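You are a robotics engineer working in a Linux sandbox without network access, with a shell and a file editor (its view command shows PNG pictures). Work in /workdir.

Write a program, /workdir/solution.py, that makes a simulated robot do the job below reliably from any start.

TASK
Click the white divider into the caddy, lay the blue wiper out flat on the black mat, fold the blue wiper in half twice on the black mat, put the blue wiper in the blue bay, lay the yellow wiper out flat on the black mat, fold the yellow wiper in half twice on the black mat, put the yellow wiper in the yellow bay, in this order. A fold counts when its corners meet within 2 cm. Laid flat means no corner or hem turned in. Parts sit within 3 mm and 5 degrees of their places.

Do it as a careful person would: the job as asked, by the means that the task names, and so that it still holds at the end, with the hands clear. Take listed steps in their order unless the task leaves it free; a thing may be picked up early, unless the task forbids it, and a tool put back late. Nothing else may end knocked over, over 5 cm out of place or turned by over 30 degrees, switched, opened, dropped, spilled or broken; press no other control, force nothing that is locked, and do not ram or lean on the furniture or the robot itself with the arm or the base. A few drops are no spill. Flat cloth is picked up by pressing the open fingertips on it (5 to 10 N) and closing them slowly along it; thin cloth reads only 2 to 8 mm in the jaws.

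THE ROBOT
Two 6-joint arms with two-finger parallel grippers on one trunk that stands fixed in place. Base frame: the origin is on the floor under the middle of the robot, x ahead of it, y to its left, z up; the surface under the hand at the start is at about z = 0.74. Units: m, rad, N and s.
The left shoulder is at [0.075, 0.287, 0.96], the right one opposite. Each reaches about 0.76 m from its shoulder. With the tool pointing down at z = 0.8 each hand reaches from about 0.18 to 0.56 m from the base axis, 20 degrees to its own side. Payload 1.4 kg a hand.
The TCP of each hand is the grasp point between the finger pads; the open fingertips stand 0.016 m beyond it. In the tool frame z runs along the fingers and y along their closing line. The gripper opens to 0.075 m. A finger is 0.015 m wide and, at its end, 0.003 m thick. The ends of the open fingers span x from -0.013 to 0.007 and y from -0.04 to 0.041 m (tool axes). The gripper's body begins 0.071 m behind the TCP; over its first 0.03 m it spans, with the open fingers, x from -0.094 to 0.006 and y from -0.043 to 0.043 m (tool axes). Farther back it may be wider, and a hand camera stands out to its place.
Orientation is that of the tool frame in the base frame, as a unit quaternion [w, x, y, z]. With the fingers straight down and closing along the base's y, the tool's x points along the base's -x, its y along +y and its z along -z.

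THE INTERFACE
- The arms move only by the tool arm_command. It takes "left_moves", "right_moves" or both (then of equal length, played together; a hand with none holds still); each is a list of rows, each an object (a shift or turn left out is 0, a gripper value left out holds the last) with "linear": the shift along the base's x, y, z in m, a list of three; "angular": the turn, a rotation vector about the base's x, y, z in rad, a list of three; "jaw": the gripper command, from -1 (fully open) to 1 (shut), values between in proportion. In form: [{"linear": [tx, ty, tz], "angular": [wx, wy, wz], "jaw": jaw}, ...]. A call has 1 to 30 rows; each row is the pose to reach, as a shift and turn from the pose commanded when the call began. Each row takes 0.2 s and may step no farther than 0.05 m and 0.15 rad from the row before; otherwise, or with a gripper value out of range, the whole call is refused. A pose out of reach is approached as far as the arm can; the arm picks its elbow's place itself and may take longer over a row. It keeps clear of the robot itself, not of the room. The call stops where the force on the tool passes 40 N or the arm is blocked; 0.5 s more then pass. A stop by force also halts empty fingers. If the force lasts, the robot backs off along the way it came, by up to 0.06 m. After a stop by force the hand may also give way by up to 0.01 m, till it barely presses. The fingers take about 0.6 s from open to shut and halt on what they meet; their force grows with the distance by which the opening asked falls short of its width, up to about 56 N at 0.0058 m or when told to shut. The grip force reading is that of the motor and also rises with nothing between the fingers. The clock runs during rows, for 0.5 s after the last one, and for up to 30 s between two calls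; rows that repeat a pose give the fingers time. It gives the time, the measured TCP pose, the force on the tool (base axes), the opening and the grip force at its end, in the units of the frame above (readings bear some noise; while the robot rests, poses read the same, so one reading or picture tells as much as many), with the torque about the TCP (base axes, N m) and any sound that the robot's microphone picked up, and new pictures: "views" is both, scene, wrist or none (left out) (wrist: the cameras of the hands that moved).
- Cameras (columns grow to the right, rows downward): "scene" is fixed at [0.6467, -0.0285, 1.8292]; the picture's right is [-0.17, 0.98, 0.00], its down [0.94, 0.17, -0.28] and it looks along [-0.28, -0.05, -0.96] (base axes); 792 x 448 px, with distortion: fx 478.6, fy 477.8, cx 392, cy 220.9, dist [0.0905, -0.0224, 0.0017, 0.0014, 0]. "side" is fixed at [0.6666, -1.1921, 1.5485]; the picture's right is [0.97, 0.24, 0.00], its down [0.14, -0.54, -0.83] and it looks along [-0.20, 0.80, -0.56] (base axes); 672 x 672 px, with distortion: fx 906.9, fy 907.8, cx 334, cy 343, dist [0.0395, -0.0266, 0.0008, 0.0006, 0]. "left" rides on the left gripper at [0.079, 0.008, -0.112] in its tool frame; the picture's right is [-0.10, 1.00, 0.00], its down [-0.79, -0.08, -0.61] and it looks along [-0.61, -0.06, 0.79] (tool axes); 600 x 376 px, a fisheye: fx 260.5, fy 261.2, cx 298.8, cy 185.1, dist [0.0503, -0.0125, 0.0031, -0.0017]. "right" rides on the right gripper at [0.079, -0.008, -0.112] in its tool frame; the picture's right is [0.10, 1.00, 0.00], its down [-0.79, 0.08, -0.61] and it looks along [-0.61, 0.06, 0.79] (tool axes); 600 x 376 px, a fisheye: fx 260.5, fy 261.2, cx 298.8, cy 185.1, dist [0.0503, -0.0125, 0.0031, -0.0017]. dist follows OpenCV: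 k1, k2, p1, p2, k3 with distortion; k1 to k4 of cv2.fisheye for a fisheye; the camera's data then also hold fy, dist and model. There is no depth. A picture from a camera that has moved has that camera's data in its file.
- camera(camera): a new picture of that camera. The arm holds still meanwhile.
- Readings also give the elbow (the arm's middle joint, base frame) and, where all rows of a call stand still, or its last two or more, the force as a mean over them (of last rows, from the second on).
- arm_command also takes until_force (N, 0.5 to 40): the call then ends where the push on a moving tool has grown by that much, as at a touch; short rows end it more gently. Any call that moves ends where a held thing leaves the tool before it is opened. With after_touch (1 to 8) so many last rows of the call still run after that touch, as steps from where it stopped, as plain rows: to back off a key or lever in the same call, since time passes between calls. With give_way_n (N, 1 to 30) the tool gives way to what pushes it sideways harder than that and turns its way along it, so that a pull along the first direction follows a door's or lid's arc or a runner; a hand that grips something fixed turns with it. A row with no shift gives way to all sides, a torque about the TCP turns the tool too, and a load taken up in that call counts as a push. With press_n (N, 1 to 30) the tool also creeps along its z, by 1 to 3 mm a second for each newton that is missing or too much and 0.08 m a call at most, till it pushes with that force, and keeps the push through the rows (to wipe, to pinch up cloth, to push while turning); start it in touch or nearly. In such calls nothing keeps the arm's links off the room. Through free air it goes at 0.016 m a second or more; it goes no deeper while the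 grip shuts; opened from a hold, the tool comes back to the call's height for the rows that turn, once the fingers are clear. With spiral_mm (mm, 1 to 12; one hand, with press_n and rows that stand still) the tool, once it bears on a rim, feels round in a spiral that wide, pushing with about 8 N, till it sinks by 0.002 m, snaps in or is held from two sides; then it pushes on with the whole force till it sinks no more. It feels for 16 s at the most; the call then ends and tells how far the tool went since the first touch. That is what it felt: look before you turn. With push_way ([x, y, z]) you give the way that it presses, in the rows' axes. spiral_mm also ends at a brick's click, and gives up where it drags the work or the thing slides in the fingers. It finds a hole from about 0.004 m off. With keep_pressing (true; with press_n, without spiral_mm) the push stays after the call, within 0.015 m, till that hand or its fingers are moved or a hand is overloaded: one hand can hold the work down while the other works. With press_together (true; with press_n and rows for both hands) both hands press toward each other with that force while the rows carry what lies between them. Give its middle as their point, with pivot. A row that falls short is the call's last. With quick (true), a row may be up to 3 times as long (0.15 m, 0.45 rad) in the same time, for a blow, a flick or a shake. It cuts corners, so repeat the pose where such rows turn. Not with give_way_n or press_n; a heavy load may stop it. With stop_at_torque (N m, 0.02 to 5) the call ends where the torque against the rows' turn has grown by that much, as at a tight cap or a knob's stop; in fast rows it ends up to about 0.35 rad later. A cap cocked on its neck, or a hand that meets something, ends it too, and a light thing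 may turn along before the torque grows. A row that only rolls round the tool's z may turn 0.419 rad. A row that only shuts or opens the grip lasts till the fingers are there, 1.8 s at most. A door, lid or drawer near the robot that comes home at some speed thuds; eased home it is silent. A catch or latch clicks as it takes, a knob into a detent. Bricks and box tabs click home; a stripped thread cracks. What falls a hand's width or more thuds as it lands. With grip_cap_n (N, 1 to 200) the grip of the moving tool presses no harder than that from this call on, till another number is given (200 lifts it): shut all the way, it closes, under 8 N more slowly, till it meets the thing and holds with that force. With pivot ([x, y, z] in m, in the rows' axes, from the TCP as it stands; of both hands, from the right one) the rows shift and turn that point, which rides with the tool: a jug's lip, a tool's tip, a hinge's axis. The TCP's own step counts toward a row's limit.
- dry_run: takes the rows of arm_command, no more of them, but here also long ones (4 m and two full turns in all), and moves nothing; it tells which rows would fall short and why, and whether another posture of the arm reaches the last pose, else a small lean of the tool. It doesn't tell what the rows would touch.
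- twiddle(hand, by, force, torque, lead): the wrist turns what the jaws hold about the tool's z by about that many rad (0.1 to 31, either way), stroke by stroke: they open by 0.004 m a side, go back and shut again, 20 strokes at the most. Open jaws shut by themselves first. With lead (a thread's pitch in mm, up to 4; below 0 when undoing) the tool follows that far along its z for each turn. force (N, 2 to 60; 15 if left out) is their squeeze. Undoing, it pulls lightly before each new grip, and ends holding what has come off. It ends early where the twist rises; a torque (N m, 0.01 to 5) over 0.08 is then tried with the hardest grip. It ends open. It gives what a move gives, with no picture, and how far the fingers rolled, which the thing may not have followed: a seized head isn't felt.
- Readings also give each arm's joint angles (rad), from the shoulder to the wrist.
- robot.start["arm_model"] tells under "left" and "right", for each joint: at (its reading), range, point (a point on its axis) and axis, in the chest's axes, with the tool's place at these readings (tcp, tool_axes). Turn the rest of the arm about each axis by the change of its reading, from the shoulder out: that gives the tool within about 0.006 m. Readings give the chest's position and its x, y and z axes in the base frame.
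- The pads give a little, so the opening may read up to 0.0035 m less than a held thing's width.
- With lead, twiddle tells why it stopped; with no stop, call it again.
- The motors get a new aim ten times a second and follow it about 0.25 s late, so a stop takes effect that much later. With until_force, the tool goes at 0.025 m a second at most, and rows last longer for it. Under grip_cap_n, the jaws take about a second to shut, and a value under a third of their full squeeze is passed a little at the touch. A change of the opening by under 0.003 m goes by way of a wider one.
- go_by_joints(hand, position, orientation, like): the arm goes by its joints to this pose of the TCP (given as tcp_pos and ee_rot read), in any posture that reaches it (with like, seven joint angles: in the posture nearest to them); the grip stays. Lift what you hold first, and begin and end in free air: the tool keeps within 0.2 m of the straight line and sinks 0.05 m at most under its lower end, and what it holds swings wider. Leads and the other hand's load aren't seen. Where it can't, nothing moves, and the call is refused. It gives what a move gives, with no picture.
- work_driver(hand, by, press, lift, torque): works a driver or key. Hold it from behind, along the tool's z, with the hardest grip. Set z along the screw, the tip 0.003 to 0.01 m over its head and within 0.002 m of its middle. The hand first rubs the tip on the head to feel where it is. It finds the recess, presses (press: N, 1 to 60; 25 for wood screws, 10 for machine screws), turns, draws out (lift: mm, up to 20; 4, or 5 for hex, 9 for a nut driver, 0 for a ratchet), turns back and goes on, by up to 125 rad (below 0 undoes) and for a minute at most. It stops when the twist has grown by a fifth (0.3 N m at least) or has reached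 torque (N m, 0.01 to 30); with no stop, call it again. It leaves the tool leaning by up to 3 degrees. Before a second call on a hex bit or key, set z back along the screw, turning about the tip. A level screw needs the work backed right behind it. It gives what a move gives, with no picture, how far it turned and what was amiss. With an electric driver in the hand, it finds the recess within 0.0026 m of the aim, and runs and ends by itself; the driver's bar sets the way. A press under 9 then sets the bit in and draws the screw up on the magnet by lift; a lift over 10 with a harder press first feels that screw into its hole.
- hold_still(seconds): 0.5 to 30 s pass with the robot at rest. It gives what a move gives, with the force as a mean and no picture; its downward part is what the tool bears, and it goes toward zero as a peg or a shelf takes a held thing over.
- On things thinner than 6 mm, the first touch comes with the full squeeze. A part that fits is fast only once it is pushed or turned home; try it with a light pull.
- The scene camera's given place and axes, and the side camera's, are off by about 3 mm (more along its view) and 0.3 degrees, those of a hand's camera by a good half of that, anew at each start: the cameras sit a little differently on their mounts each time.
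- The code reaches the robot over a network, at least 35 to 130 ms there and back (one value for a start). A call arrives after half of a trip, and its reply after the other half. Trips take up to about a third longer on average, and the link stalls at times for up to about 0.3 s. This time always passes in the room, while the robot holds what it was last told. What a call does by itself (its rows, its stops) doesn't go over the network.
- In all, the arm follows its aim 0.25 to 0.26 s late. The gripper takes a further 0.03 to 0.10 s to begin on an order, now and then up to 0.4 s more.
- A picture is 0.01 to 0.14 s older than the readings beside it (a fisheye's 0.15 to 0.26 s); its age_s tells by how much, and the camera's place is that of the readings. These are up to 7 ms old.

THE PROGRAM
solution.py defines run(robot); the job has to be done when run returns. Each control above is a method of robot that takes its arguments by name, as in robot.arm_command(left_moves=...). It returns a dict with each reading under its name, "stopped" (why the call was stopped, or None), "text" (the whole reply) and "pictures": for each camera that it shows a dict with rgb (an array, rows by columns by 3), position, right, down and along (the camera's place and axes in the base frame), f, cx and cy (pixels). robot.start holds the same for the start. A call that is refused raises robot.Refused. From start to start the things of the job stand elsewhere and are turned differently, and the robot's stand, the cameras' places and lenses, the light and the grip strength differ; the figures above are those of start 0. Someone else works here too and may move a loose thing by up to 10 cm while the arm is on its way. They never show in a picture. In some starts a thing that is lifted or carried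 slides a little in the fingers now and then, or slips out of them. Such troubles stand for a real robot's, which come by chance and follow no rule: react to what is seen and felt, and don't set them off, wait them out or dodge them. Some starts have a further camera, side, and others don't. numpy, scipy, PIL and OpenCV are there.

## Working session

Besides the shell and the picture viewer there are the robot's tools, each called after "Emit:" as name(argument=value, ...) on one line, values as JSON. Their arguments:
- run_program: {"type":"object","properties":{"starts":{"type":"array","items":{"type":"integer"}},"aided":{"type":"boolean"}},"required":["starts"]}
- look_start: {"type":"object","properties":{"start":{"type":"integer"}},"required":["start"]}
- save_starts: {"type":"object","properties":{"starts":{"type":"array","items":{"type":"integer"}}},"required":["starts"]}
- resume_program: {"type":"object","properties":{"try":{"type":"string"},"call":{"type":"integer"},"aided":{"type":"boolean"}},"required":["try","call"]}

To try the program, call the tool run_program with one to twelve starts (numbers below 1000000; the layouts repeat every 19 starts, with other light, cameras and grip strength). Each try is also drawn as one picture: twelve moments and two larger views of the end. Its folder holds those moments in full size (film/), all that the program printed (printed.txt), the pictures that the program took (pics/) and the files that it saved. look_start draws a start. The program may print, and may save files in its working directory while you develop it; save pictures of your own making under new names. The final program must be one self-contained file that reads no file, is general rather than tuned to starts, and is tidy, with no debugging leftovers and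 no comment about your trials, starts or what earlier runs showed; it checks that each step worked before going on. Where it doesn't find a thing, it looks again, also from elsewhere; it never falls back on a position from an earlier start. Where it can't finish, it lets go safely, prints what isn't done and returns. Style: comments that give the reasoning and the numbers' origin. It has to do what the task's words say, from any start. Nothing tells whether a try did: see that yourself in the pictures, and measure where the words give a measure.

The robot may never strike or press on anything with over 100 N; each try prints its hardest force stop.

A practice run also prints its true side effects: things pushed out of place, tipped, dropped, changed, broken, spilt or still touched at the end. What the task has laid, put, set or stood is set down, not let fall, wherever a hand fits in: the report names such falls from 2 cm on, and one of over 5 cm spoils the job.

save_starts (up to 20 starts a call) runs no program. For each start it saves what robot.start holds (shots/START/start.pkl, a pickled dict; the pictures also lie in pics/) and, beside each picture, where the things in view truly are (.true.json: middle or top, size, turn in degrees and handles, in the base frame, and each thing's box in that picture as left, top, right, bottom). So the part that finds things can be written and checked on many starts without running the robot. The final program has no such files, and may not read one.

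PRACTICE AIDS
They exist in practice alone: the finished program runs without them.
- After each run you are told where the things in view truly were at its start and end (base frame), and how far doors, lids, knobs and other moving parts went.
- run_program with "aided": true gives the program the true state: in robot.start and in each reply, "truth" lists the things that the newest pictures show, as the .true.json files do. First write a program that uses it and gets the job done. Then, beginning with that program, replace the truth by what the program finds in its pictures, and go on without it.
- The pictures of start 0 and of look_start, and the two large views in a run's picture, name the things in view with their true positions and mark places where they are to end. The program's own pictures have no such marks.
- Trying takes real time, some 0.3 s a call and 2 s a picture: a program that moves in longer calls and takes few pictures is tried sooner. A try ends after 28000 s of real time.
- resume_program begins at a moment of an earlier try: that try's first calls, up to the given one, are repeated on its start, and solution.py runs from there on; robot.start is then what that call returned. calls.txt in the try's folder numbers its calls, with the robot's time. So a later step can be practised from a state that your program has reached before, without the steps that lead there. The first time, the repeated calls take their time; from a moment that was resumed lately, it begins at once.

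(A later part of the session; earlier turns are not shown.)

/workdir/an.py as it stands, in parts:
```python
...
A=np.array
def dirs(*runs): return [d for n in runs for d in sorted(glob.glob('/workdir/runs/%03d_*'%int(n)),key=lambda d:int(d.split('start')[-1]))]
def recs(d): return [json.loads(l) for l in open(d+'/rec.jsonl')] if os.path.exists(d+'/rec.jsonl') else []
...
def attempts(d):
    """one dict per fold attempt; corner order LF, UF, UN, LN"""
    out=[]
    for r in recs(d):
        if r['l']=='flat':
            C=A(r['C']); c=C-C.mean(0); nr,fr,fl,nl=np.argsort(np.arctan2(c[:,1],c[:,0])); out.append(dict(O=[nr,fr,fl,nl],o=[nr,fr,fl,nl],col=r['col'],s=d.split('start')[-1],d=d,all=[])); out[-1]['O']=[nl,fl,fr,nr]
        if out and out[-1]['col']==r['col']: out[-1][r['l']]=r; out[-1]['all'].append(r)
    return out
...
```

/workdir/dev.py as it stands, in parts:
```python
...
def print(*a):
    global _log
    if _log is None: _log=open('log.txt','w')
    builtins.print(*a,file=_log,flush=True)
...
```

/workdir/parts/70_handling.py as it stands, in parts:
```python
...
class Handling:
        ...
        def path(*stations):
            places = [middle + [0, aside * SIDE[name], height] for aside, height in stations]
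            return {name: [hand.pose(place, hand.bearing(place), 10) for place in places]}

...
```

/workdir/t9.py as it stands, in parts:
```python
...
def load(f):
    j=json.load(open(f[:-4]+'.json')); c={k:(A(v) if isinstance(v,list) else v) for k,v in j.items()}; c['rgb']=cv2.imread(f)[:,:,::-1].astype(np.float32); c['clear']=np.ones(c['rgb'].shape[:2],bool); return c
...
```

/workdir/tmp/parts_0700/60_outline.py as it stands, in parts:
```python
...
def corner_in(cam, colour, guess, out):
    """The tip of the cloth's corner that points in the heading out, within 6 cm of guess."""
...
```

```bash
cd /workdir; awk '$9>=27 || $14>=26' tmp/ears.txt; python3 an.py flats 264 265 | cut -c1-330
```

```text
273_start184 b @32 own 3 q 2 b 29 z 1 -> b 25 z 1 H90
273_start185 y @119 own 3 q 0 b 28 z 5 -> b 19 z 1 T
273_start187 y @120 own 1 q 2 b 46 z 20 -> b 47 z 20 -
273_start187 y @120 own 3 q 0 b 29 z 1 -> b 28 z 1 TH90
273_start189 y @256 own 1 q 1 b 30 z 1 -> b 30 z 1 H45
273_start193 b @29 own 1 q 0 b 40 z 1 -> b 34 z 1 -
273_start196 y @167 own 3 q 0 b 28 z 9 -> b 23 z 11 H90
265_start172 b @38 own 1 q 0 b 33 z 1 -> b 16 z 1 -
265_start173 b @29 own 1 q 0 b 66 z 1 -> b 15 z 1 -
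265_start175 b @45 own 1 q 0 b 28 z 1 -> b 31 z 1 -
265_start177 b @38 own 1 q 0 b 33 z 1 -> b 16 z 1 -
265_start178 y @121 own 1 q 1 b 48 z 4 -> b 15 z 4 -
265_start182 b @37 own 1 q 0 b 37 z 1 -> b 18 z 1 -
265_start183 b @53 own 3 q 2 b 26 z 1 -> b 27 z 1 H90H90H90
264_start162 y @143 own 3 q 3 b 21 z 10 -> b 26 z 11 H90!H90
264_start163 y @146 own 3 q 2 b 34 z 1 -> b 32 z 1 H90H45
264_start165 y @145 own 3 q 0 b 29 z 2 -> b 21 z 10 TH90
264_start166 b @54 own 1 q 0 b 17 z 3 -> b 29 z 1 H90
264_start168 y @113 own 1 q 2 b 48 z 19 -> b 24 z 16 -
264_start168 y @113 own 3 q 0 b 42 z 1 -> b 44 z 1 TH90
264_start170 b @40 own 1 q 0 b 34 z 1 -> b 15 z 1 -
264_start170 b @40 own 3 q 2 b 30 z 12 -> b 22 z 15 H45
264_start170 y @150 own 1 q 2 b 40 z 25 -> b 19 z 18 H0H90
261_start150 b @2 own 3 q 2 b 48 z 21 -> b 14 z 5 -
260_start150 b @2 own 3 q 2 b 48 z 21 -> b 14 z 5 -
259_start150 b @2 own 3 q 2 b 48 z 21 -> b 14 z 5 -
07:37:01
160: (26)T(39)H(k11 b22 w6 s-12)30(k6 b24 w4 s-7)21(k1 b22 w4 s-5)20(k0 b24 w3 s0) // (31)T!(29)T(52)S(52)H(k35 b19 w23 s-30)21(k19 b22 w10 s-14)30(k21 b20 w13 s-11)30(k21 b23 w13 s-11)21(k16 b21 w10 s-6)21(k4 b18 w3 s-2)20(k1 b17 w2 s2)20(k1 b17 w2 s4) // 
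161: (30)T!(29)T(42)H(k8 b26 w7 s-11)30(k3 b22 w4 s-8)21(k1 b20 w3 s-8)20(k4 b18 w3 s13)31(k1 b18 w3 s7) // (33)T(67)H(k25 b17 w28 s13)H(k7 b16 w4 s0)30(k3 b17 w3 s0)21(k3 b18 w3 s2) // 
162: (30)T(46)H!(47)H(k7 b21 w3 s-5)30(k1 b22 w3 s-4)21(k0 b20 w3 s-5)20(k2 b22 w3 s9) // (34)T(67)H!(70)H(69)S(65)H(k16 b21 w9 s12)21(k6 b22 w5 s7)30(k1 b26 w5 s3)21(k0 b26 w5 s5)30(k1 b28 w5 s6)31(k-1 b26 w5 s0) // 
163: (30)T(42)H(k13 b22 w10 s-14)30(k1 b22 w4 s-11)21(k-1 b20 w3 s-8)20(k-2 b22 w2 s-4)20(k-1 b22 w2 s-3) // (30)T(59)H(60)S(57)H(k196 b19 w119 s-81)H(k16 b34 w9 s-2)30(k2 b30 w4 s-2)21(k5 b36 w4 s-3)30(k5 b32 w5 s-4)219(k2 b34 w4 s-2)30(k5 b30 w4 s-3)20(k3 b32 w3 s7) // 
164: (28)H(k8 b19 w3 s-11)30(k4 b20 w2 s-8)21(k2 b20 w2 s-5)20(k1 b22 w3 s-2) // (37)T(60)H(k13 b26 w7 s-1)21(k6 b18 w5 s-1)30(k2 b16 w2 s-1) // 
165: (28)H!(27)H(83)H(84)H(k13 b24 w9 s-4)30(k1 b24 w5 s-7)21(k3 b24 w4 s-4)20(k5 b22 w5 s14)31(k1 b22 w5 s9) // (31)T(63)H(k18 b30 w6 s1)21(k7 b22 w6 s2)30(k-1 b22 w3 s4) // 
166: (31)T(37)H(k34 b19 w25 s-12)H(k14 b21 w8 s0)21(k6 b22 w4 s-4)30(k1 b30 w3 s-1)21(k2 b26 w3 s-2)20(k2 b31 w3 s16)21(k7 b31 w3 s13)31(k5 b29 w3 s10) // 
167: (27)T(42)H(k7 b18 w7 s-8)30(k1 b17 w3 s-5)21(k0 b17 w4 s-5)20(k-1 b17 w2 s-3)20(k-1 b17 w3 s-1) // (33)T(51)H(k19 b20 w10 s2)21(k3 b22 w3 s-1)30(k0 b19 w4 s-1)20(k-2 b18 w2 s1)20(k0 b20 w3 s4) // 
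168: (30)T(41)H(k7 b22 w5 s-10)30(k1 b24 w4 s-7)21(k1 b21 w4 s-6)20(k2 b20 w3 s-2) // (35)T(53)H(k12 b48 w6 s2)21(k11 b50 w4 s2)30(k5 b48 w5 s-2)30(k4 b50 w3 s0)219(k6 b48 w4 s0)30(k3 b49 w3 s0)219(k5 b46 w5 s0)21(k6 b48 w4 s0)309(k5 b43 w5 s1)21(k6 b46 w4 s2)20(k8 b45 w5 s3)20(k7 b44 w4 s8) // 
169: (27)T(38)H(k10 b26 w6 s-5)30(k2 b22 w3 s-3)21(k1 b20 w3 s-3)20(k0 b19 w3 s3)20(k0 b20 w3 s3) // (30)T(76)S(76)H(k13 b22 w5 s5)30(k3 b19 w3 s3)21(k5 b19 w4 s1)20(k2 b19 w4 s3)20(k4 b19 w4 s5) // 
170: (28)T(42)H(k31 b34 w21 s-10)30(k16 b31 w15 s-10)21(k12 b33 w8 s-7)21(k8 b24 w9 s-10)20(k22 b18 w18 s-4)30(k3 b24 w4 s5) // (30)T(53)H(62)H(82)H(k14 b41 w6 s-8)30(k5 b45 w6 s-8)21(k3 b46 w4 s-6)30(k3 b48 w4 s-4)219(k2 b20 w2 s-3)20(k2 b19 w3 s-3) // 
171: (30)T(33)H(60)S(62)S(61)H(76)H(76)H(74)S(79)H(k13 b50 w9 s0)H(k14 b50 w11 s0)H(k12 b48 w8 s13)30(k10 b50 w5 s11)S(84)H
172: (30)T(43)H(k11 b33 w6 s-8)30(k2 b33 w4 s-5)21(k1 b23 w2 s-3)20(k6 b17 w4 s16) // (35)T(57)H(k3 b20 w4 s8)21(k2 b19 w3 s5)20(k7 b19 w6 s22)31(k-1 b20 w4 s9) // 
173: (30)H(k17 b66 w13 s-26)H!(k19 b40 w14 s-21)21(k10 b22 w3 s-15)20(k7 b20 w6 s10) // (31)T(68)H(k26 b18 w4 s2)21(k3 b19 w3 s5)30(k1 b22 w3 s3)20(k8 b20 w7 s21) // 
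174: (30)H(k38 b20 w33 s15)H(k14 b19 w6 s-1)21(k5 b21 w5 s-2)20(k11 b20 w6 s18)30(k3 b21 w7 s11) // (35)T(62)H(k16 b18 w9 s14)21(k3 b18 w2 s6)30(k2 b20 w2 s4)20(k3 b17 w2 s7)20(k4 b18 w3 s9) // 
175: (28)T(43)H!(40)H(k17 b28 w12 s-10)30(k7 b36 w4 s-1)21(k-4 b36 w5 s-2)21(k-3 b36 w5 s-3)309(k-1 b36 w4 s-1)21(k-3 b36 w5 s-1)309(k-2 b37 w4 s-1)21(k-3 b38 w4 s1)20(k5 b32 w8 s24) // (30)T(48)H(k20 b17 w6 s7)21(k4 b17 w6 s1)20(k7 b17 w6 s18) // 
176: (30)T!(31)T!(31)T!(30)T(33)H(80)H(k9 b24 w8 s-4)21(k0 b26 w7 s0)30(k-2 b22 w5 s-2)20(k1 b18 w9 s18) // (32)T(38)H(k14 b17 w7 s14)21(k3 b20 w2 s5)30(k0 b19 w4 s3)20(k13 b18 w8 s19)30(k4 b17 w4 s8)20(k14 b17 w8 s17)30(k4 b17 w5 s11) // 
177: (31)T(39)H(k7 b34 w4 s-10)30(k5 b33 w3 s-6)21(k3 b29 w3 s-7)21(k4 b20 w3 s-7)20(k2 b19 w4 s12) // (33)T(63)H(k17 b17 w11 s-9)21(k6 b17 w3 s-1)30(k1 b17 w2 s-2)20(k0 b17 w2 s7)20(k1 b16 w2 s8) // 
178: (25)T(41)H(k11 b17 w8 s-12)30(k2 b17 w3 s-7)20(k3 b18 w5 s10) // (34)T!(32)T!(32)T(60)H(k38 b49 w11 s30)21(k4 b19 w5 s0)20(k5 b19 w6 s22)31(k-2 b19 w5 s10) // 
179: (27)T(37)H(k11 b24 w4 s-12)30(k5 b22 w4 s-7)21(k2 b19 w3 s-6)20(k4 b18 w4 s10)20(k5 b18 w5 s15) // (31)T!(29)T(64)H(80)H(k11 b17 w6 s2)30(k3 b17 w2 s3)20(k9 b17 w4 s12) // 
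180: (30)T(44)H(k4 b18 w5 s-14)30(k2 b18 w4 s-10)21(k1 b17 w3 s-8)20(k-3 b18 w4 s4)20(k-5 b17 w5 s9) // (33)T(67)H(k15 b20 w9 s6)21(k4 b21 w4 s7)20(k4 b20 w6 s21)31(k0 b20 w3 s1)30(k-2 b18 w3 s4) // 
181: (30)T!(30)H!(27)T!(25)T(42)H(k13 b19 w8 s-11)30(k3 b18 w4 s-7)20(k3 b19 w5 s6)20(k7 b18 w5 s14) // (34)T!(34)T!(58)H(k8 b19 w4 s8)21(k4 b18 w3 s5)20(k7 b19 w6 s21)31(k1 b20 w4 s8) // 
182: (29)T(41)H(k35 b38 w13 s-33)30(k2 b19 w16 s-7)21(k7 b21 w6 s-8)20(k4 b21 w5 s6)20(k5 b21 w6 s9) // 
183: (29)H!(29)H!(28)H(k5 b26 w5 s-12)30(k0 b28 w4 s-6)21(k3 b24 w5 s-5)20(k1 b26 w5 s8)30(k3 b26 w6 s1)21(k1 b26 w5 s4)20(k5 b26 w8 s17) // (36)T(56)H(68)H(68)H(k28 b26 w17 s-4)30(k26 b24 w19 s-15)H(k22 b22 w11 s-8)30(k10 b20 w5 s-1)21(k1 b20 w3 s5)20(k3 b19 w3 s6)20(k3 b20 w3 s6) // 
```

```bash
cd /workdir; cat > tmp/ears2.py <<'E'
import sys; sys.path.insert(0,'/workdir')
from an import *
for n in sys.argv[1:]:
    d='/workdir/runs/'+n[:-1]; o=n+': '; byi={r['i']:r for r in recs(d)}; new=False
    for l in open(d+'/log.txt'):
        if l.startswith('TEST hang'): new=True
        m=re.match(r'REC (\d+) see',l)
        if m and new:
            r=byi[int(m[1])]
            if r['col'][0]==n[-1] and r['share']>0.85:
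                C=A(r['C']); Q=A(r['Q']); o+=' ['+('up ' if np.cross(C[1]-C[0],C[3]-C[0])[2]>0 else 'dn ')+' '.join('q%d:b%d z%d'%(norm(Q-c,axis=1).argmin(),r['blunt'][norm(Q-c,axis=1).argmin()]*1e3,c[2]*1e3-743) for c in C[[1,3]])+']'
            new=False
    print(o)
E
python3 tmp/ears2.py 273_start193b 273_start187y 273_start185y 273_start191b 273_start189b 264_start171b 273_start190y 265_start173b 273_start196b; ls runs/273_start193/pics | head -40 | tr '\n' ' '; grep -n "^#\|TEST" runs/273_start193/log.txt | sed -n 14,60p | cut -c1-200
```

```text
273_start193b:  [up q0:b40 z1 q2:b21 z3] [up q2:b30 z1 q0:b30 z1] [dn q1:b28 z13 q3:b33 z19]
273_start187y:  [dn q2:b46 z20 q0:b29 z1] [up q1:b38 z1 q3:b22 z8]
273_start185y:  [dn q2:b21 z1 q0:b28 z5] [dn q0:b40 z1 q2:b27 z9]
273_start191b:  [up q0:b15 z1 q2:b17 z1] [up q2:b22 z1 q0:b15 z2] [up q2:b42 z1 q0:b16 z1] [up q2:b34 z2 q0:b19 z1] [up q1:b46 z1 q3:b17 z1]
273_start189b:  [up q0:b15 z1 q2:b17 z9] [up q2:b16 z12 q0:b58 z2] [up q2:b35 z14 q0:b19 z9]
264_start171b:  [up q1:b50 z18 q3:b22 z3] [up q1:b50 z18 q3:b26 z4] [up q1:b47 z20 q3:b28 z3]
273_start190y:  [dn q1:b15 z1 q3:b33 z1]
265_start173b:  [up q0:b66 z1 q2:b21 z6] [up q0:b39 z1 q2:b36 z2]
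273_start196b:  [up q0:b52 z1 q2:b15 z6] [up q0:b17 z1 q2:b17 z2]
000_left.json 000_left.png 000_right.json 000_right.png 000_scene.json 000_scene.png 000_side.json 000_side.png 001_scene.json 001_scene.png 002_scene.json 002_scene.png 003_scene.json 003_scene.png 004_scene.json 004_scene.png 005_right.json 005_right.png 007_right.json 007_right.png 010_right.json 010_right.png 011_right.json 011_right.png 012_right.json 012_right.png 014_right.json 014_right.png 020_right.json 020_right.png 022_scene.json 022_scene.png 023_left.json 023_left.png 023_right.json 023_right.png 038_scene.json 038_scene.png 039_left.json 039_left.png 19:#11 lab/seat/glide t36(+1.9) | r [0.3947, -0.5146, 0.8369] F[0.79, -0.3, -0.8] gap 12.9 g51
21:TEST plate [-1.4  1.   0. ] -90.67245217555342 0.5524832606315613
22:#12 lab/seat/press_home/stay t38(+2.4) | r [0.3952, -0.5143, 0.8264] F[-0.03, 0.32, 0.73] gap 12.9 g51
23:#13 lab/seat/press_home/stay t42(+3.8) | r [0.3963, -0.5134, 0.7902] F[-0.68, 0.29, 3.6] gap 12.9 g51
27:#14 lab/seat/press_home/stay t44(+2.2) | r [0.3961, -0.5131, 0.7876] F[-0.69, -1.71, 17.55] gap 12.9 g51
28:TEST depth -0.0040997294748145174  snap 
29:#15 lab/let_go t47(+2.2) | r [0.3955, -0.5129, 0.7824] F[-0.31, -0.45, 4.98] gap 40.2 g0
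30:#16 lab/let_go/rise/glide t48(+1.7) | r [0.3954, -0.5128, 0.8152] F[-0.15, 0.2, -1.09] gap 40.2 g0
32:#17 overview/park/travel/glide t52(+3.4) | r [0.0918, -0.5654, 0.9419] F[0.33, -1.86, 0.64] gap 40.2 g0
34:TEST quad 0.298 [ 34. 159. 254. 243.] [157.  22.  19.  26.] 118 6 -98
35:TEST hang [(-90, 30), (90, 10)]
36:#18 g/scoop/touch/travel/glide t58(+6.4) | l [0.3253, 0.2575, 0.824] F[0.66, 0.12, 0.35] gap 40.1 g0 | r [0.2976, 0.0986, 0.8255] F[-1.36, -2.63, -0.03] gap 40.2 g0
38:TEST still 0.0 0.0
40:TEST still 0.0 0.0
41:#19 ead/hang/scoop/touch/glide t60(+2.1) | l [0.311, 0.2676, 0.7603] F[-0.5, 0.6, 0.7] gap 40.1 g0 | r [0.2894, 0.1062, 0.7656] F[0.0, -0.5, 1.2] gap 40.2 g0
42:#20 read/hang/scoop/touch/stay t62(+1.7) | l [0.3113, 0.2664, 0.7559] F[-2.29, 1.21, 7.52] gap 40.1 g0 | r [0.2886, 0.1066, 0.7615] F[-0.12, -1.78, 8.47] gap 40.0 g0
43:#21 d_neatly/spread/hang/scoop t64(+1.8) | l [0.3036, 0.2602, 0.7561] F[1.8, 2.5, 5.8] gap 2.3 g25 | r [0.2844, 0.1211, 0.7623] F[-0.7, -3.5, 10.0] gap 2.1 g15
44:#22 ad/hang/scoop/tighten/stay t65(+1.0) | l [0.3036, 0.2602, 0.7561] F[1.99, 2.37, 6.04] gap 2.3 g25 | r [0.2844, 0.1211, 0.7623] F[-0.62, -4.07, 9.42] gap 2.1 g15
45:#23 ly/spread/hang/carry/glide t66(+1.1) | l [0.285, 0.2591, 0.7966] F[1.4, 1.5, -1.1] gap 2.3 g25 | r [0.2837, 0.1306, 0.8002] F[1.2, 1.6, -1.4] gap 2.2 g15
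46:#24 ly/spread/hang/carry/glide t72(+6.6) | l [0.2624, -0.0076, 1.0386] F[1.4, -1.1, 1.6] gap 2.3 g24 | r [0.2645, -0.2699, 1.0385] F[-1.5, 0.5, -0.4] gap 2.2 g15
47:#25 ly/spread/hang/carry/glide t74(+1.6) | l [0.2588, -0.0071, 1.0287] F[1.57, -2.43, 1.01] gap 2.3 g25 | r [0.2596, -0.2692, 1.0292] F[-0.06, 0.24, -0.05] gap 2.2 g14
48:#26 ly/spread/hang/carry/glide t80(+6.0) | l [0.5572, -0.0036, 0.7814] F[-5.2, 2.0, 1.0] gap 2.3 g25 | r [0.5694, -0.2653, 0.7815] F[-6.9, 0.7, 0.3] gap 2.2 g14
49:#27 ly/spread/hang/let_go/stay t82(+1.5) | l [0.5564, -0.0011, 0.7796] F[0.36, -0.43, -0.34] gap 50.2 g0 | r [0.5689, -0.2678, 0.7822] F[-2.86, 0.03, 0.07] gap 49.6 g0
50:#28 ead/hang/let_go/rise/glide t82(+1.0) | l [0.5484, -0.0013, 0.8256] F[5.2, -3.7, 0.0] gap 50.2 g0 | r [0.5699, -0.2657, 0.827] F[-3.5, 0.6, -0.3] gap 49.6 g0
51:#29 overview/park/travel/glide t89(+6.6) | l [0.0979, 0.5658, 0.943] F[-0.25, -0.12, -0.59] gap 50.2 g0 | r [0.0909, -0.5689, 0.9405] F[0.17, -1.66, 0.02] gap 49.6 g0
53:TEST quad 0.997 [289. 290. 276. 282.] [40. 20. 22. 16.] 5 -2 -15
54:TEST smooth [3, 0] [[-44.0, -13.0], [-35.0, -21.0]]
55:#30 e/slide/touch/travel/glide t95(+5.8) | l [0.325, 0.0106, 0.8296] F[-0.9, 1.06, 0.14] gap 5.1 g0 | r [0.3091, -0.2475, 0.8281] F[-0.49, -0.29, 0.93] gap 5.4 g0
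57:TEST still 0.0 0.0
59:TEST still 0.0 0.0
60:#31 h/stroke/slide/touch/glide t97(+2.0) | l [0.3173, 0.001, 0.7699] F[-0.9, -0.1, 2.5] gap 5.1 g0 | r [0.3155, -0.2365, 0.7656] F[-1.4, -0.6, 0.7] gap 5.4 g0
61:#32 th/stroke/slide/touch/stay t99(+1.8) | l [0.317, 0.0009, 0.7626] F[-0.43, 0.86, 4.28] gap 5.0 g0 | r [0.3154, -0.2367, 0.7625] F[-0.82, -0.54, 4.99] gap 5.4 g1
62:#33 /smooth/stroke/slide/glide t101(+2.2) | l [0.2731, -0.0159, 0.7637] F[5.0, -1.6, 6.3] gap 5.0 g0 | r [0.2861, -0.2689, 0.7642] F[8.9, 3.6, 4.6] gap 5.2 g0
63:#34 th/stroke/slide/rise/glide t102(+1.1) | l [0.2636, -0.0128, 0.829] F[-0.4, 0.6, -0.1] gap 4.9 g0 | r [0.266, -0.277, 0.8292] F[-0.6, 0.3, -1.8] gap 5.8 g0
64:#35 overview/park/travel/glide t108(+5.8) | l [0.1008, 0.5647, 0.9423] F[-1.03, -1.81, -0.71] gap 4.9 g0 | r [0.0925, -0.5697, 0.9437] F[-0.33, 1.86, -0.52] gap 5.8 g0
66:TEST quad 1.014 [287. 287. 285. 293.] [38. 20. 17. 19.] 3 1 -10
67:TEST smooth [2, 1] [[8.0, 4.0], [2.0, 6.0]]
68:#36 e/slide/touch/travel/glide t114(+6.4) | l [0.5085, -0.0306, 0.8335] F[-0.27, 0.25, 0.34] gap 4.9 g0 | r [0.5242, -0.2528, 0.8283] F[-3.64, -0.54, -0.03] gap 5.8 g0
70:TEST still 0.0 0.0
72:TEST still 0.0 0.0
73:#37 h/stroke/slide/touch/glide t116(+2.1) | l [0.5076, -0.0362, 0.7693] F[-5.0, 4.8, 1.3] gap 4.9 g0 | r [0.5227, -0.2485, 0.7684] F[3.1, -0.2, -0.2] gap 5.8 g0
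74:#38 th/stroke/slide/touch/stay t118(+1.7) | l [0.5076, -0.0368, 0.7627] F[0.02, 0.29, 4.79] gap 4.9 g0 | r [0.5223, -0.2487, 0.7624] F[-1.58, -0.62, 4.06] gap 5.9 g0
75:#39 /smooth/stroke/slide/glide t119(+1.4) | l [0.5225, -0.0262, 0.763] F[-3.3, 1.1, 3.5] gap 4.8 g0 | r [0.5261, -0.2427, 0.7626] F[-4.1, -1.1, 3.7] gap 5.8 g0
76:#40 th/stroke/slide/rise/glide t121(+1.2) | l [0.523, -0.0219, 0.828] F[4.7, -3.2, -0.2] gap 4.9 g0 | r [0.5286, -0.2408, 0.8281] F[0.2, -0.2, -0.9] gap 5.8 g0
77:#41 overview/park/travel/glide t127(+6.0) | l [0.1, 0.569, 0.9424] F[-0.34, 0.87, -0.14] gap 4.9 g0 | r [0.0915, -0.5676, 0.9408] F[0.01, -2.03, 0.57] gap 5.8 g0
79:TEST quad 1.014 [288. 290. 282. 291.] [38. 18. 20. 17.] 4 0 -8
80:TEST smooth [2, 1] [[41.0, -5.0], [34.0, -5.0]]
```

```bash
cd /workdir; python3 - <<'E'
from an import *
o=[]
for d in dirs(273,265,264):
    for a in attempts(d):
        r=a['flat']; o.append((round(max(r['blunt'])*1e3),r['open'],a['s']+a['col'][0]))
print(sorted(o)[::-1][:24]); print(sorted(o)[:10])
import pickle
f=sorted(glob.glob('runs/273_start193/k*flat.pkl'))[0]; print(pickle.load(open(f,'rb'))[1]['blue wiper'])
E
python3 an.py show 273 187y,189y,193b,190y see 150
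```

```text
[(48, 0.98, '187y'), (44, 0.98, '168y'), (36, 1.0, '193b'), (34, 0.97, '185y'), (34, 0.93, '193b'), (32, 0.99, '163y'), (32, 0.96, '193b'), (32, 0.92, '175b'), (30, 0.95, '189y'), (29, 0.97, '166b'), (28, 0.96, '189b'), (28, 0.95, '183b'), (26, 1.0, '162y'), (26, 0.99, '184b'), (25, 0.96, '188y'), (24, 1.0, '160b'), (24, 0.98, '196y'), (24, 0.98, '184y'), (24, 0.97, '165b'), (24, 0.95, '187y'), (22, 1.0, '168b'), (22, 1.0, '164b'), (22, 0.99, '170b'), (22, 0.99, '163b')]
[(16, 1.0, '164y'), (17, 0.94, '175y'), (17, 0.94, '190b'), (17, 0.96, '176y'), (17, 0.96, '187b'), (17, 0.96, '189b'), (17, 0.97, '179y'), (17, 0.98, '191b'), (17, 0.98, '192b'), (17, 0.99, '167b')]
{'name': 'blue wiper', 'centre': [0.48, -0.146, 0.744], 'corners': [[0.615, -0.001, 0.745], [0.341, -0.016, 0.745], [0.339, -0.278, 0.744], [0.615, -0.279, 0.744]], 'top_z': 0.755, 'own_corners': [[0.341, -0.016, 0.745], [0.354, -0.276, 0.744], [0.615, -0.279, 0.744], [0.615, -0.001, 0.745]], 'lies_open': 0.93}
07:37:56
```

View /workdir/tmp/a.png

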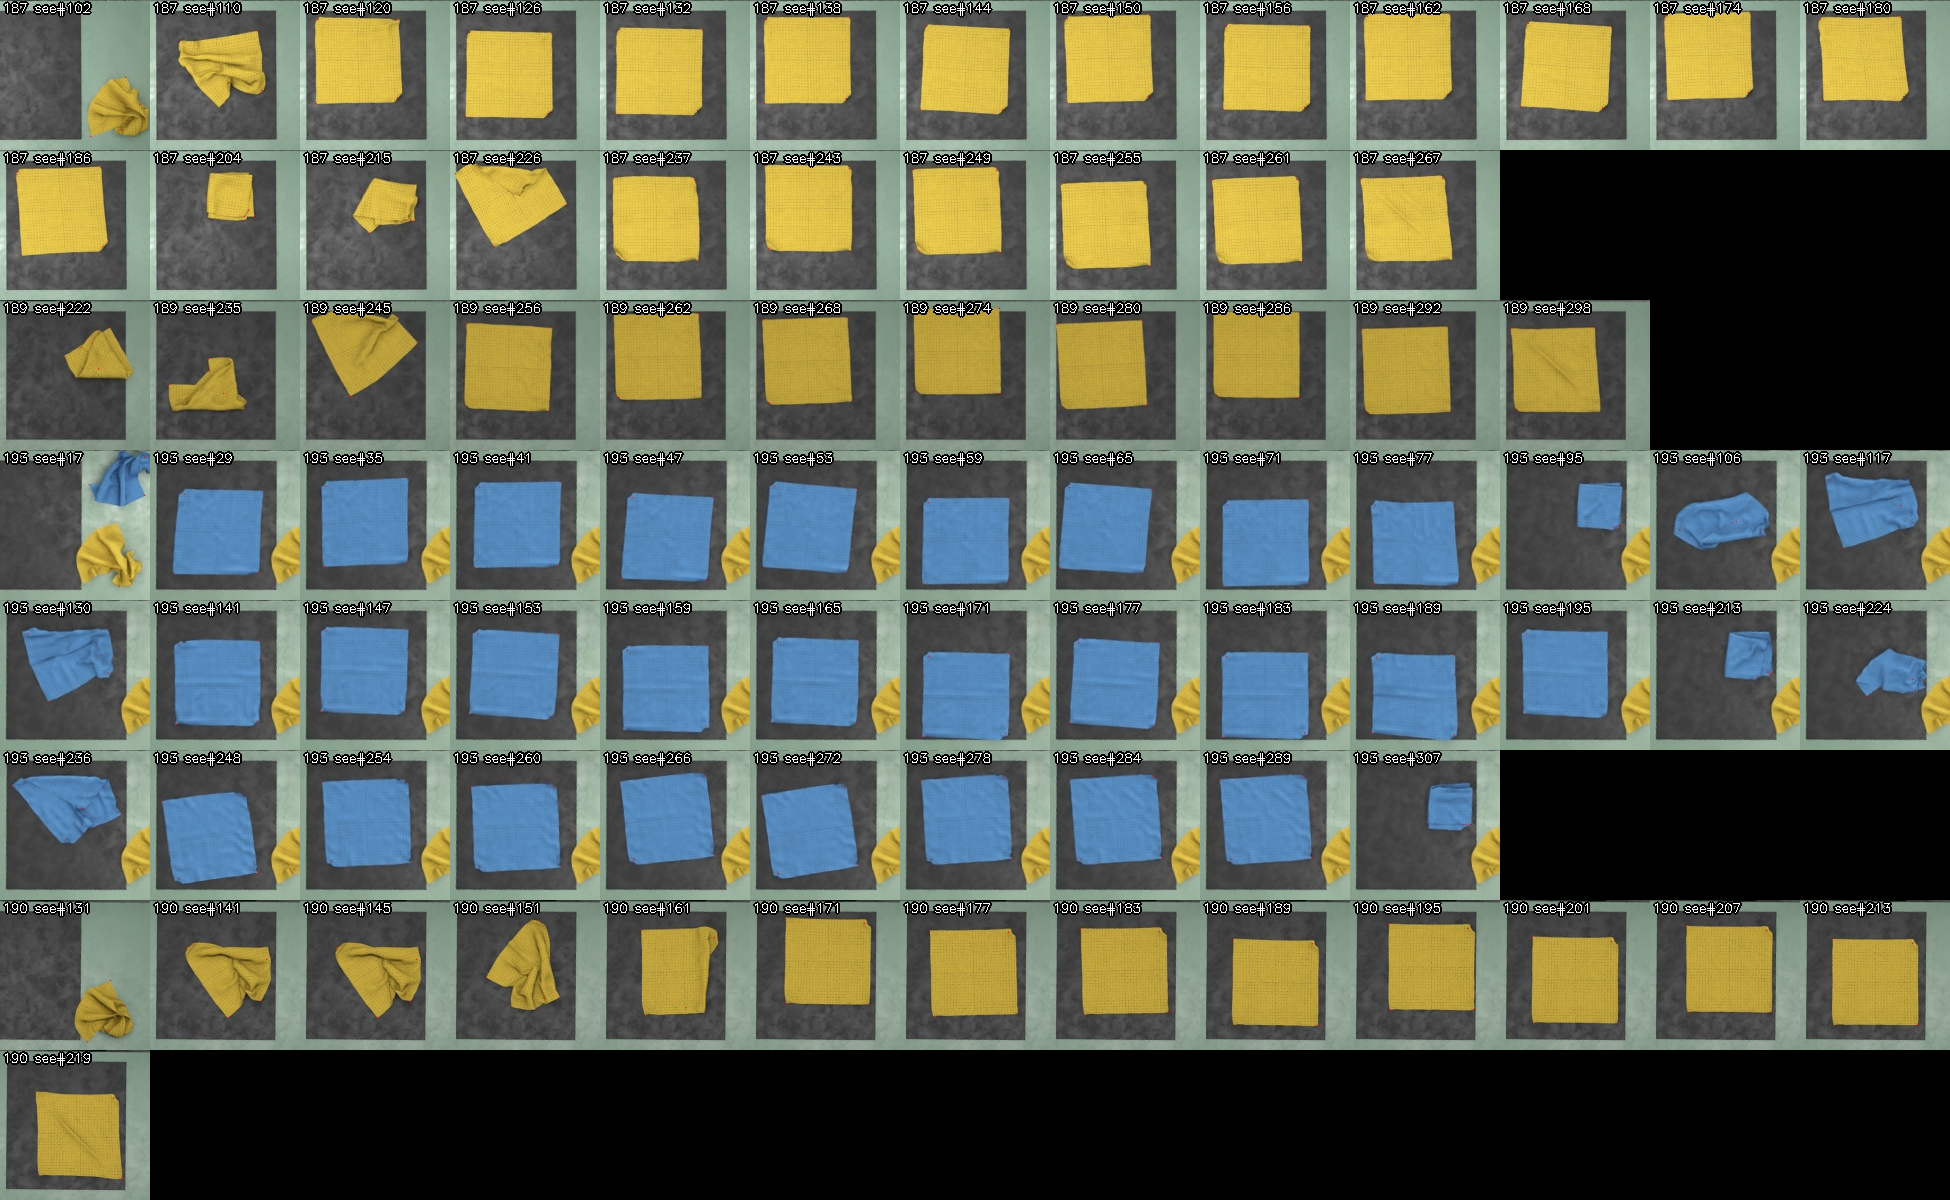

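```bash
cd /workdir; cat > tmp/pin.py <<'E'
import sys; sys.path.insert(0,'/workdir')
from dev import *
import an
rows=[]
for d in an.dirs(*sys.argv[1:]):
    for a in an.attempts(d):
        if 'fold1' not in a or 'pinching_l' not in a: continue
        for h,(n,f) in (('l',(3,2)),('r',(0,1))):
            r=a['pinching_'+h]; C=A(r['C'])[a['o']]; F=A(a['fold1']['C'])[a['o']]; b=A(a['flat']['blunt'])*1e3
            if max(b[n],b[f])<27: rows.append((round((r['tip'][0]-(C[n]+C[f])[0]/2)*1e3,1),round((F[f]-F[n])[0]*1e3),h+a['s']+a['col'][0],round(r['yaw'][2],1)))
builtins.print(' '.join('%s:%s(%s r%s)'%x for x in sorted(rows)))
for f in sorted(glob.glob('/workdir/runs/27[456]*/k*pinch*.pkl')):
    cam,T,b=pickle.load(open(f,'rb')); cam['rgb']=cam['rgb'].astype(np.float32); C=A(T['blue wiper']['own_corners'])+b['mat']-T['black mat']['top']; t=cam['hand'][0]
    C=C[np.argsort(norm(C-t,axis=1))[:2]]; C=C[np.argsort(C[:,0])]; s=1 if f[-5]=='l' else -1
    K=[corner_in(cam,'blue',c,o*s) for c,o in zip(C,(135,45))]
    builtins.print(f[14:],cam['located'],'true',(norm(C-t,axis=1)*1e3).round(),'seen',(norm(K-t,axis=1)*1e3).round(),((K-C)[:,:2]*1e3).round().tolist())
E
cd tmp; python3 pin.py 264 265 273; cat ../runs/27[456]*/printed.txt
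```

```text
-5.6:6(r174b r0.3) -4.9:1(l196y r0.2) -4.7:1(l169y r0.2) -4.1:1(l184y r0.2) -3.3:-1(l172b r0.0) -3.3:-1(l191b r-0.3) -3.3:0(r179y r0.3) -3.1:7(r169y r-0.2) -3.0:5(l175y r-0.0) -3.0:11(r184y r0.1) -2.9:0(l190b r-0.2) -2.8:14(l166b r0.0) -2.6:-4(l168b r0.2) -2.6:0(r172y r-0.4) -2.5:-16(l187y r0.2) -2.5:2(l174b r-0.0) -2.5:2(r174y r0.1) -2.4:1(r180y r0.2) -2.3:3(l186y r-0.2) -2.1:2(l177y r0.2) -2.1:9(r165y r-0.3) -1.9:0(l181y r0.3) -1.9:1(r173y r0.4) -1.9:4(r180b r-0.3) -1.9:22(l192b r0.3) -1.8:3(r165b r0.1) -1.7:0(l160y r0.1) -1.6:1(l161b r-0.0) -1.6:2(r188b r0.4) -1.5:-4(l182b r0.0) -1.4:-1(r185b r0.2) -1.4:1(r175y r-0.1) -1.3:-3(l179b r0.1) -1.2:3(r190b r0.1) -1.1:0(l193b r0.2) -1.1:2(r170y r0.2) -1.0:-1(l176b r0.2) -1.0:0(r167y r0.2) -1.0:3(l165b r0.1) -0.9:-1(l181b r-0.1) -0.8:1(r163y r-0.0) -0.7:-3(l187b r0.4) -0.7:3(r196b r0.1) -0.6:0(r181y r0.2) -0.6:0(r192b r-0.1) -0.6:8(r186y r0.0) -0.5:-16(r189b r0.2) -0.5:-7(l185y r0.2) -0.5:-2(l178b r0.1) -0.5:-1(r163b r0.0) -0.5:-1(r169b r-0.0) -0.5:3(l172y r0.4) -0.5:12(r183y r0.0) -0.4:2(r187y r-0.2) -0.4:3(r189b r0.1) -0.3:3(l188y r0.0) -0.2:0(r194y r0.1) -0.1:-5(l185y r0.1) -0.1:-5(r168b r0.1) -0.1:1(r192y r0.1) -0.1:2(l189y r0.0) 0.1:-3(r167b r0.1) 0.1:1(l167y r0.2) 0.1:6(r162y r-0.1) 0.2:2(r161b r0.1) 0.2:3(r176b r0.3) 0.3:-8(l173b r0.1) 0.3:-1(l165y r-0.0) 0.3:0(l189b r0.4) 0.3:2(r160y r0.1) 0.3:3(r162b r0.3) 0.3:4(l173y r-0.0) 0.4:-2(r161y r0.1) 0.5:-16(l174y r0.2) 0.5:2(r176y r0.2) 0.6:-1(l183y r0.2) 0.6:2(r181b r-0.3) 0.6:9(l192b r0.3) 0.6:12(r196y r0.1) 0.7:-1(r194b r-0.4) 0.7:13(l178y r-0.2) 0.9:-2(l193b r-0.1) 1.0:0(l186b r0.2) 1.0:3(r164y r0.0) 1.2:-1(l167b r-0.1) 1.2:0(l180b r0.1) 1.3:3(r164b r0.2) 1.4:-1(l177b r0.3) 1.4:-1(r192b r0.2) 1.4:3(r160b r-0.1) 1.4:10(r186b r0.1) 1.5:-2(l185b r0.3) 1.5:3(l179y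 r0.1) 1.6:1(l164b r0.3) 1.6:2(l162y r-0.0) 1.7:0(l163b r0.4) 1.7:2(r184b r0.1) 1.8:-6(r170b r0.2) 1.8:-4(l160b r0.0) 1.9:0(l176y r0.0) 1.9:1(l194b r0.2) 1.9:1(l196b r0.5) 2.0:7(l194y r0.1) 2.1:-8(r182b r0.3) 2.2:-5(l168y r0.2) 2.3:4(r173b r0.4) 2.4:-5(l170b r0.3) 2.4:2(r183b r-0.1) 2.4:12(r172b r0.4) 2.5:1(l169b r0.1) 2.5:3(l180y r-0.2) 2.6:0(r178y r0.4) 2.6:2(l164y r-0.3) 2.6:12(r177b r0.3) 2.8:-4(r179b r-0.2) 2.9:5(r185y r0.0) 2.9:12(l161y r-0.1) 3.0:3(l188b r0.4) 3.3:-3(l184b r0.6) 3.3:0(r187b r-0.0) 3.5:-2(l162b r-0.0) 3.8:2(r178b r0.2) 3.8:3(r177y r0.3) 4.2:-5(l170y r0.1) 4.2:1(r188y r-0.1) 4.3:-30(r191b r0.2) 4.3:3(l192y r0.1) 5.0:0(l175b r-0.3)
275_start191/k002_blue_pinchingl.pkl False true [138. 145.] seen [140. 140.] [[-2.0, -0.0], [-5.0, -1.0]]
275_start191/k003_blue_pinchingr.pkl True true [142. 137.] seen [143. 146.] [[-0.0, -1.0], [9.0, -5.0]]
275_start191/k004_blue_pinchedl.pkl True true [124. 127.] seen [126. 123.] [[-2.0, 0.0], [-4.0, -0.0]]
275_start191/k005_blue_pinchedr.pkl True true [134. 119.] seen [134. 124.] [[0.0, -2.0], [5.0, -4.0]]
276_start191/k002_blue_pinchingl.pkl False true [138. 145.] seen [138. 140.] [[-0.0, 1.0], [-5.0, -2.0]]
276_start191/k003_blue_pinchingr.pkl True true [141. 138.] seen [141. 148.] [[-0.0, -1.0], [9.0, -5.0]]
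276_start191/k004_blue_pinchedl.pkl True true [120. 130.] seen [121. 126.] [[-1.0, 1.0], [-4.0, -1.0]]
276_start191/k005_blue_pinchedr.pkl True true [122. 116.] seen [122. 120.] [[0.0, -1.0], [3.0, -3.0]]
pinching | l near 136 far 147 gap 40.5 | r near 145 far 135 gap 39.6
pinched | l near 123 far 129 gap 2.0 | r near 136 far 116 gap 2.1
hung | l near 134 far 123 gap 1.9 | r near 144 far 112 gap 2.1
fold1 | l near 620 far 625 gap 34.8 | r near 141 far 115 gap 2.0
pinching | l near 138 far 145 gap 40.4 roll 0.2 F 9.9 | r near 145 far 134 gap 39.6 roll -0.3 F 9.6
pinched | l near 124 far 128 gap 2.0 roll -0.8 F 13.9 | r near 134 far 118 gap 2.1 roll -0.9 F 12.9
hung | l near 134 far 123 gap 1.8 | r near 144 far 112 gap 2.1
fold1 | l near 619 far 623 gap 35.0 | r near 140 far 112 gap 2.1
pinching | l near 138 far 145 gap 49.5 roll 0.2 F 5.8 | r near 145 far 135 gap 50.3 roll -0.1 F 6.1
pinched | l near 120 far 130 gap 6.5 roll -0.1 F 8.6 | r near 123 far 115 gap 2.9 roll -0.3 F 9.2
EXC
```

```bash
cd /workdir; for f in runs/26[45]_*/log.txt runs/273_*/log.txt runs/24[02]_*/log.txt; do grep -B3 -i ">>.*\(body\|force\|block\|reach\|itself\)" $f | grep -v "^--\|TEST\|look\|REC" | grep -B1 -i ">>.*\(body\|stopped\|block\|reach\|itself\)" | grep -v "^--" | sed "s|^|$(echo $f | cut -c6-17) |" | cut -c1-215; done | grep -v "left the tool" | grep -B1 ">>.*\(body\|stopped\|block\|reach\|itself\)" | grep -v "^--" | head -70
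```

```text
265_start174 #73 ab/fold_neatly/swing/glide t240(+2.0) | r [0.258, 0.0289, 0.812] F[0.6, 0.9, -0.7] gap 23.9 g0
265_start174       >> right hand out of reach, approached as far as the arm can: row 7 (row 7: the arm would meet the robot's body; short by 0.004 m and 0.0 rad)
265_start176 #27 read/tow/scoop/touch/glide t83(+1.8) | l [0.3113, 0.2141, 0.7628] F[-0.2, 0.6, 3.6] gap 47.7 g0
265_start176       >> stopped in row 6 (left hand): the force on the tool passed its limit at 40 N (the readings are from after the stop); the commanded pose is now the measured one
265_start176 #32 read/tow/scoop/touch/glide t98(+2.5) | l [0.3108, 0.2135, 0.7619] F[2.4, -2.2, 4.4] gap 47.8 g0
265_start176       >> stopped in row 7 (left hand): the force on the tool passed its limit at 42 N (the readings are from after the stop); the commanded pose is now the measured one
265_start176 #136 d_neatly/spread/hang/scoop t416(+3.4) | l [0.4501, 0.205, 0.76] F[-0.5, -0.9, 4.6] gap 2.1 g55 | r [0.5237, 0.0516, 0.7809] F[-14.2, -8.4, 0.6] gap 1.9 g52
265_start176       >> stopped in row 6 (right hand): the force on the tool passed its limit at 53 N (the readings are from after the stop); the commanded pose is now the measured one
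265_start181 #42 tly/spread/tow/carry/glide t122(+1.7) | r [0.3135, 0.1066, 0.76] F[2.2, 4.7, 0.9] gap 2.0 g22
265_start181       >> right hand out of reach, approached as far as the arm can: row 5 (row 5: the arm would meet the robot's body; short by 0.002 m and 0.105 rad)
265_start181 #44 neatly/put_down/rise/glide t124(+0.8) | r [0.3139, 0.1073, 0.7614] F[0.9, 0.7, -1.3] gap 49.8 g0
265_start181       >> right hand out of reach, approached as far as the arm can: row 1 (row 1: the arm would meet the robot's body; short by 0.02 m and 0.0 rad)
273_start184 #60 /smooth/stroke/slide/glide t190(+2.0) | l [0.2663, -0.0641, 0.78] F[-0.9, 0.3, 0.1] gap 4.9 g0 | r [0.2794, -0.3043, 0.7711] F[2.8, -0.1, 4.1] gap 5.0 g0
273_start184       >> stopped in row 6 (right hand): the force on the tool passed its limit at 54 N (the readings are from after the stop) (hand on the robot's body); the commanded pose is now
273_start187 #297 lab/take/travel/glide t918(+5.1) | r [0.5239, -0.093, 0.8205] F[1.3, 0.8, -1.1] gap 44.9 g0
273_start187       >> right hand out of reach, approached as far as the arm can: row 23 (row 23: the arm can't take that pose from this posture; short by 0.003 m and 0.105 rad)
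273_start187 #305 lab/take/travel/glide t948(+5.2) | r [0.5432, -0.093, 0.8207] F[-2.5, -0.5, 0.3] gap 45.1 g0
273_start187       >> right hand out of reach, approached as far as the arm can: row 23 (row 23: the arm can't take that pose from this posture; short by 0.001 m and 0.105 rad)
273_start187 #313 lab/take/travel/glide t980(+6.0) | r [0.5536, -0.0985, 0.8226] F[-0.9, -0.5, 0.8] gap 44.9 g0
273_start187       >> right hand out of reach, approached as far as the arm can: row 23 (row 23: the arm can't take that pose from this posture; short by 0.002 m and 0.14 rad)
273_start187 #321 lab/take/travel/glide t1009(+5.4) | r [0.5666, -0.1013, 0.8179] F[-3.2, -1.1, 1.6] gap 45.0 g0
273_start187       >> right hand out of reach, approached as far as the arm can: row 24 (row 24: the arm can't take that pose from this posture; short by 0.002 m and 0.14 rad)
273_start188 #79 lab/take/glide t236(+1.7) | r [0.4109, -0.0521, 0.7688] F[0.2, -0.9, 0.6] gap 44.6 g0
273_start188       >> stopped in row 6 (right hand): the force on the tool passed its limit at 40 N (the readings are from after the stop); the commanded pose is now the measured one
273_start188 #216 lab/take/glide t651(+1.2) | r [0.4231, -0.0361, 0.7689] F[-1.7, 0.9, 0.6] gap 45.2 g0
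273_start188       >> stopped in row 4 (right hand): the force on the tool passed its limit at 40 N (the readings are from after the stop); the commanded pose is now the measured one
273_start189 #328 lab/take/travel/glide t1030(+5.0) | r [0.5163, -0.0911, 0.8214] F[-0.5, -0.1, 1.4] gap 45.0 g0
273_start189       >> right hand out of reach, approached as far as the arm can: row 22 (row 22: the arm can't take that pose from this posture; short by 0.002 m and 0.122 rad)
273_start189 #336 lab/take/travel/glide t1064(+5.0) | r [0.5293, -0.1007, 0.8195] F[1.0, 0.6, -0.1] gap 45.4 g0
273_start189       >> right hand out of reach, approached as far as the arm can: row 22 (row 22: the arm can't take that pose from this posture; short by 0.001 m and 0.087 rad)
273_start189 #344 lab/take/travel/glide t1094(+5.2) | r [0.5452, -0.1041, 0.8204] F[-0.1, -1.1, 0.0] gap 45.6 g0
273_start189       >> right hand out of reach, approached as far as the arm can: row 23 (row 23: the arm can't take that pose from this posture; short by 0.001 m and 0.105 rad)
273_start189 #352 lab/take/travel/glide t1126(+5.2) | r [0.5483, -0.0968, 0.8153] F[2.8, 0.8, -1.7] gap 45.1 g0
273_start189       >> right hand out of reach, approached as far as the arm can: row 23 (row 23: the arm can't take that pose from this posture; short by 0.002 m and 0.105 rad)
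273_start190 #106 lab/take/glide t340(+2.1) | r [0.4022, -0.0537, 0.7711] F[1.6, -0.7, 1.1] gap 44.2 g0
273_start190       >> stopped in row 8 (right hand): the force on the tool passed its limit at 40 N (the readings are from after the stop); the commanded pose is now the measured one
273_start192 #187 lab/take/glide t586(+1.2) | r [0.3742, -0.0754, 0.7731] F[-1.0, -0.3, 1.4] gap 44.7 g0
273_start192       >> stopped in row 4 (right hand): the force on the tool passed its limit at 40 N (the readings are from after the stop); the commanded pose is now the measured one
273_start192 #277 lab/take/glide t858(+1.3) | r [0.4115, -0.0664, 0.7733] F[-0.8, 0.0, 0.4] gap 44.6 g0
273_start192       >> stopped in row 4 (right hand): the force on the tool passed its limit at 40 N (the readings are from after the stop); the commanded pose is now the measured one
273_start193 #92 d_neatly/swing/carry/glide t294(+3.4) | r [0.2853, 0.0371, 0.782] F[0.1, 0.4, 0.9] gap 2.9 g8
273_start193       >> right hand out of reach, approached as far as the arm can: row 14 (row 14: the arm would meet the robot's body; short by 0.006 m and 0.035 rad)
273_start193 #139 ly/spread/hang/let_go/stay t443(+1.8) | l [0.5521, -0.0212, 0.7799] F[0.47, -0.38, -0.08] gap 24.9 g0 | r [0.5627, -0.2697, 0.7821] F[-3.69, 0.39, 0.67] gap 25.1 g0
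273_start193       >> left hand out of reach, approached as far as the arm can: row 1 (row 1: the arm can't take that pose from this posture; short by 0.0 m and 0.052 rad)
273_start193 #210 d_neatly/swing/carry/glide t675(+3.2) | r [0.2862, 0.0352, 0.7816] F[0.4, 1.5, -1.3] gap 1.6 g51
273_start193       >> right hand out of reach, approached as far as the arm can: row 13 (row 13: the arm would meet the robot's body; short by 0.004 m and 0.035 rad)
273_start193 #264 /smooth/stroke/slide/glide t845(+2.0) | l [0.2651, -0.0167, 0.7643] F[-0.3, 0.9, 0.9] gap 4.2 g0 | r [0.2916, -0.2699, 0.7719] F[7.3, 0.2, 6.6] gap 4.8 g0
273_start193       >> stopped in row 7 (right hand): the force on the tool passed its limit at 48 N (the readings are from after the stop) (hand on the robot's body); the commanded pose is now
273_start193 #286 h/stroke/slide/touch/glide t918(+2.1) | l [0.4965, -0.0191, 0.7694] F[-3.7, 2.2, 0.4] gap 4.2 g0 | r [0.2806, -0.2769, 0.7695] F[-0.1, -1.2, 1.0] gap 4.6 g0
273_start193       >> right hand out of reach, approached as far as the arm can: row 7 (row 7: the arm would meet the robot's body; short by 0.003 m and 0.0 rad)
273_start193 #304 d_neatly/swing/carry/glide t977(+3.4) | r [0.2897, 0.0375, 0.7796] F[0.9, 1.7, -0.2] gap 2.5 g50
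273_start193       >> right hand out of reach, approached as far as the arm can: row 14 (row 14: the arm would meet the robot's body; short by 0.005 m and 0.035 rad)
273_start194 #172 lab/take/glide t540(+1.5) | r [0.4131, -0.1104, 0.7694] F[1.3, -1.3, 0.8] gap 45.2 g0
273_start194       >> stopped in row 5 (right hand): the force on the tool passed its limit at 40 N (the readings are from after the stop); the commanded pose is now the measured one
273_start196 #231 lab/take/glide t674(+1.4) | r [0.4093, 0.0037, 0.7744] F[-1.4, -0.5, 1.2] gap 45.0 g0
273_start196       >> stopped in row 5 (right hand): the force on the tool passed its limit at 40 N (the readings are from after the stop); the commanded pose is now the measured one
273_start196 #242 lab/take/glide t710(+2.4) | r [0.4111, 0.0293, 0.7747] F[0.5, -1.7, 1.1] gap 44.9 g0
273_start196       >> stopped in row 10 (right hand): the force on the tool passed its limit at 40 N (the readings are from after the stop); the commanded pose is now the measured one
240_start137 #71 /smooth/stroke/slide/glide t231(+1.2) | l [0.6507, -0.051, 0.7987] F[-4.0, -0.6, 19.1] gap 5.0 g0 | r [0.6386, -0.2757, 0.7671] F[-1.8, 0.0, 5.0] gap 4.9 g0
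240_start137       >> left hand out of reach, approached as far as the arm can: row 3 (row 3: the arm is stretched; short by 0.003 m and 0.0 rad)
240_start137 #77 /smooth/stroke/slide/glide t250(+1.1) | l [0.6653, -0.0523, 0.8024] F[-5.4, 0.2, 18.1] gap 5.4 g0 | r [0.66, -0.2721, 0.7686] F[-7.8, -1.5, 4.4] gap 4.6 g0
240_start137       >> left hand out of reach, approached as far as the arm can: row 3 (row 3: the arm is stretched; short by 0.009 m and 0.017 rad)
240_start137 #118 /smooth/stroke/slide/glide t382(+1.9) | l [0.6358, -0.0258, 0.7676] F[-0.9, -1.1, 2.1] gap 5.1 g0 | r [0.6437, -0.2715, 0.7676] F[-7.5, -0.7, 6.0] gap 5.4 g1
240_start137       >> left hand out of reach, approached as far as the arm can: row 6 (row 6: the arm is stretched; short by 0.004 m and 0.0 rad)
240_start137 #124 /smooth/stroke/slide/glide t402(+1.1) | l [0.6666, -0.0365, 0.7993] F[-3.1, 1.8, 18.5] gap 5.1 g0 | r [0.666, -0.2656, 0.7692] F[-7.2, 0.0, 4.9] gap 5.2 g0
240_start137       >> left hand out of reach, approached as far as the arm can: row 3 (row 3: the arm is stretched; short by 0.009 m and 0.017 rad)
240_start141 #22 lab/locate/travel/glide t93(+11.4) | r [0.5737, 0.1342, 0.8586] F[-2.9, -1.9, 0.3] gap 36.0 g0
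240_start141       >> right hand out of reach, approached as far as the arm can: row 25 (row 25: the arm is stretched; short by 0.003 m and 0.122 rad)
240_start141 #37 lab/locate/travel/glide t193(+11.9) | r [0.5746, 0.1385, 0.8619] F[-3.0, -2.8, 0.8] gap 36.2 g0
240_start141       >> right hand out of reach, approached as far as the arm can: row 26 (row 26: the arm is stretched; short by 0.003 m and 0.122 rad)
```

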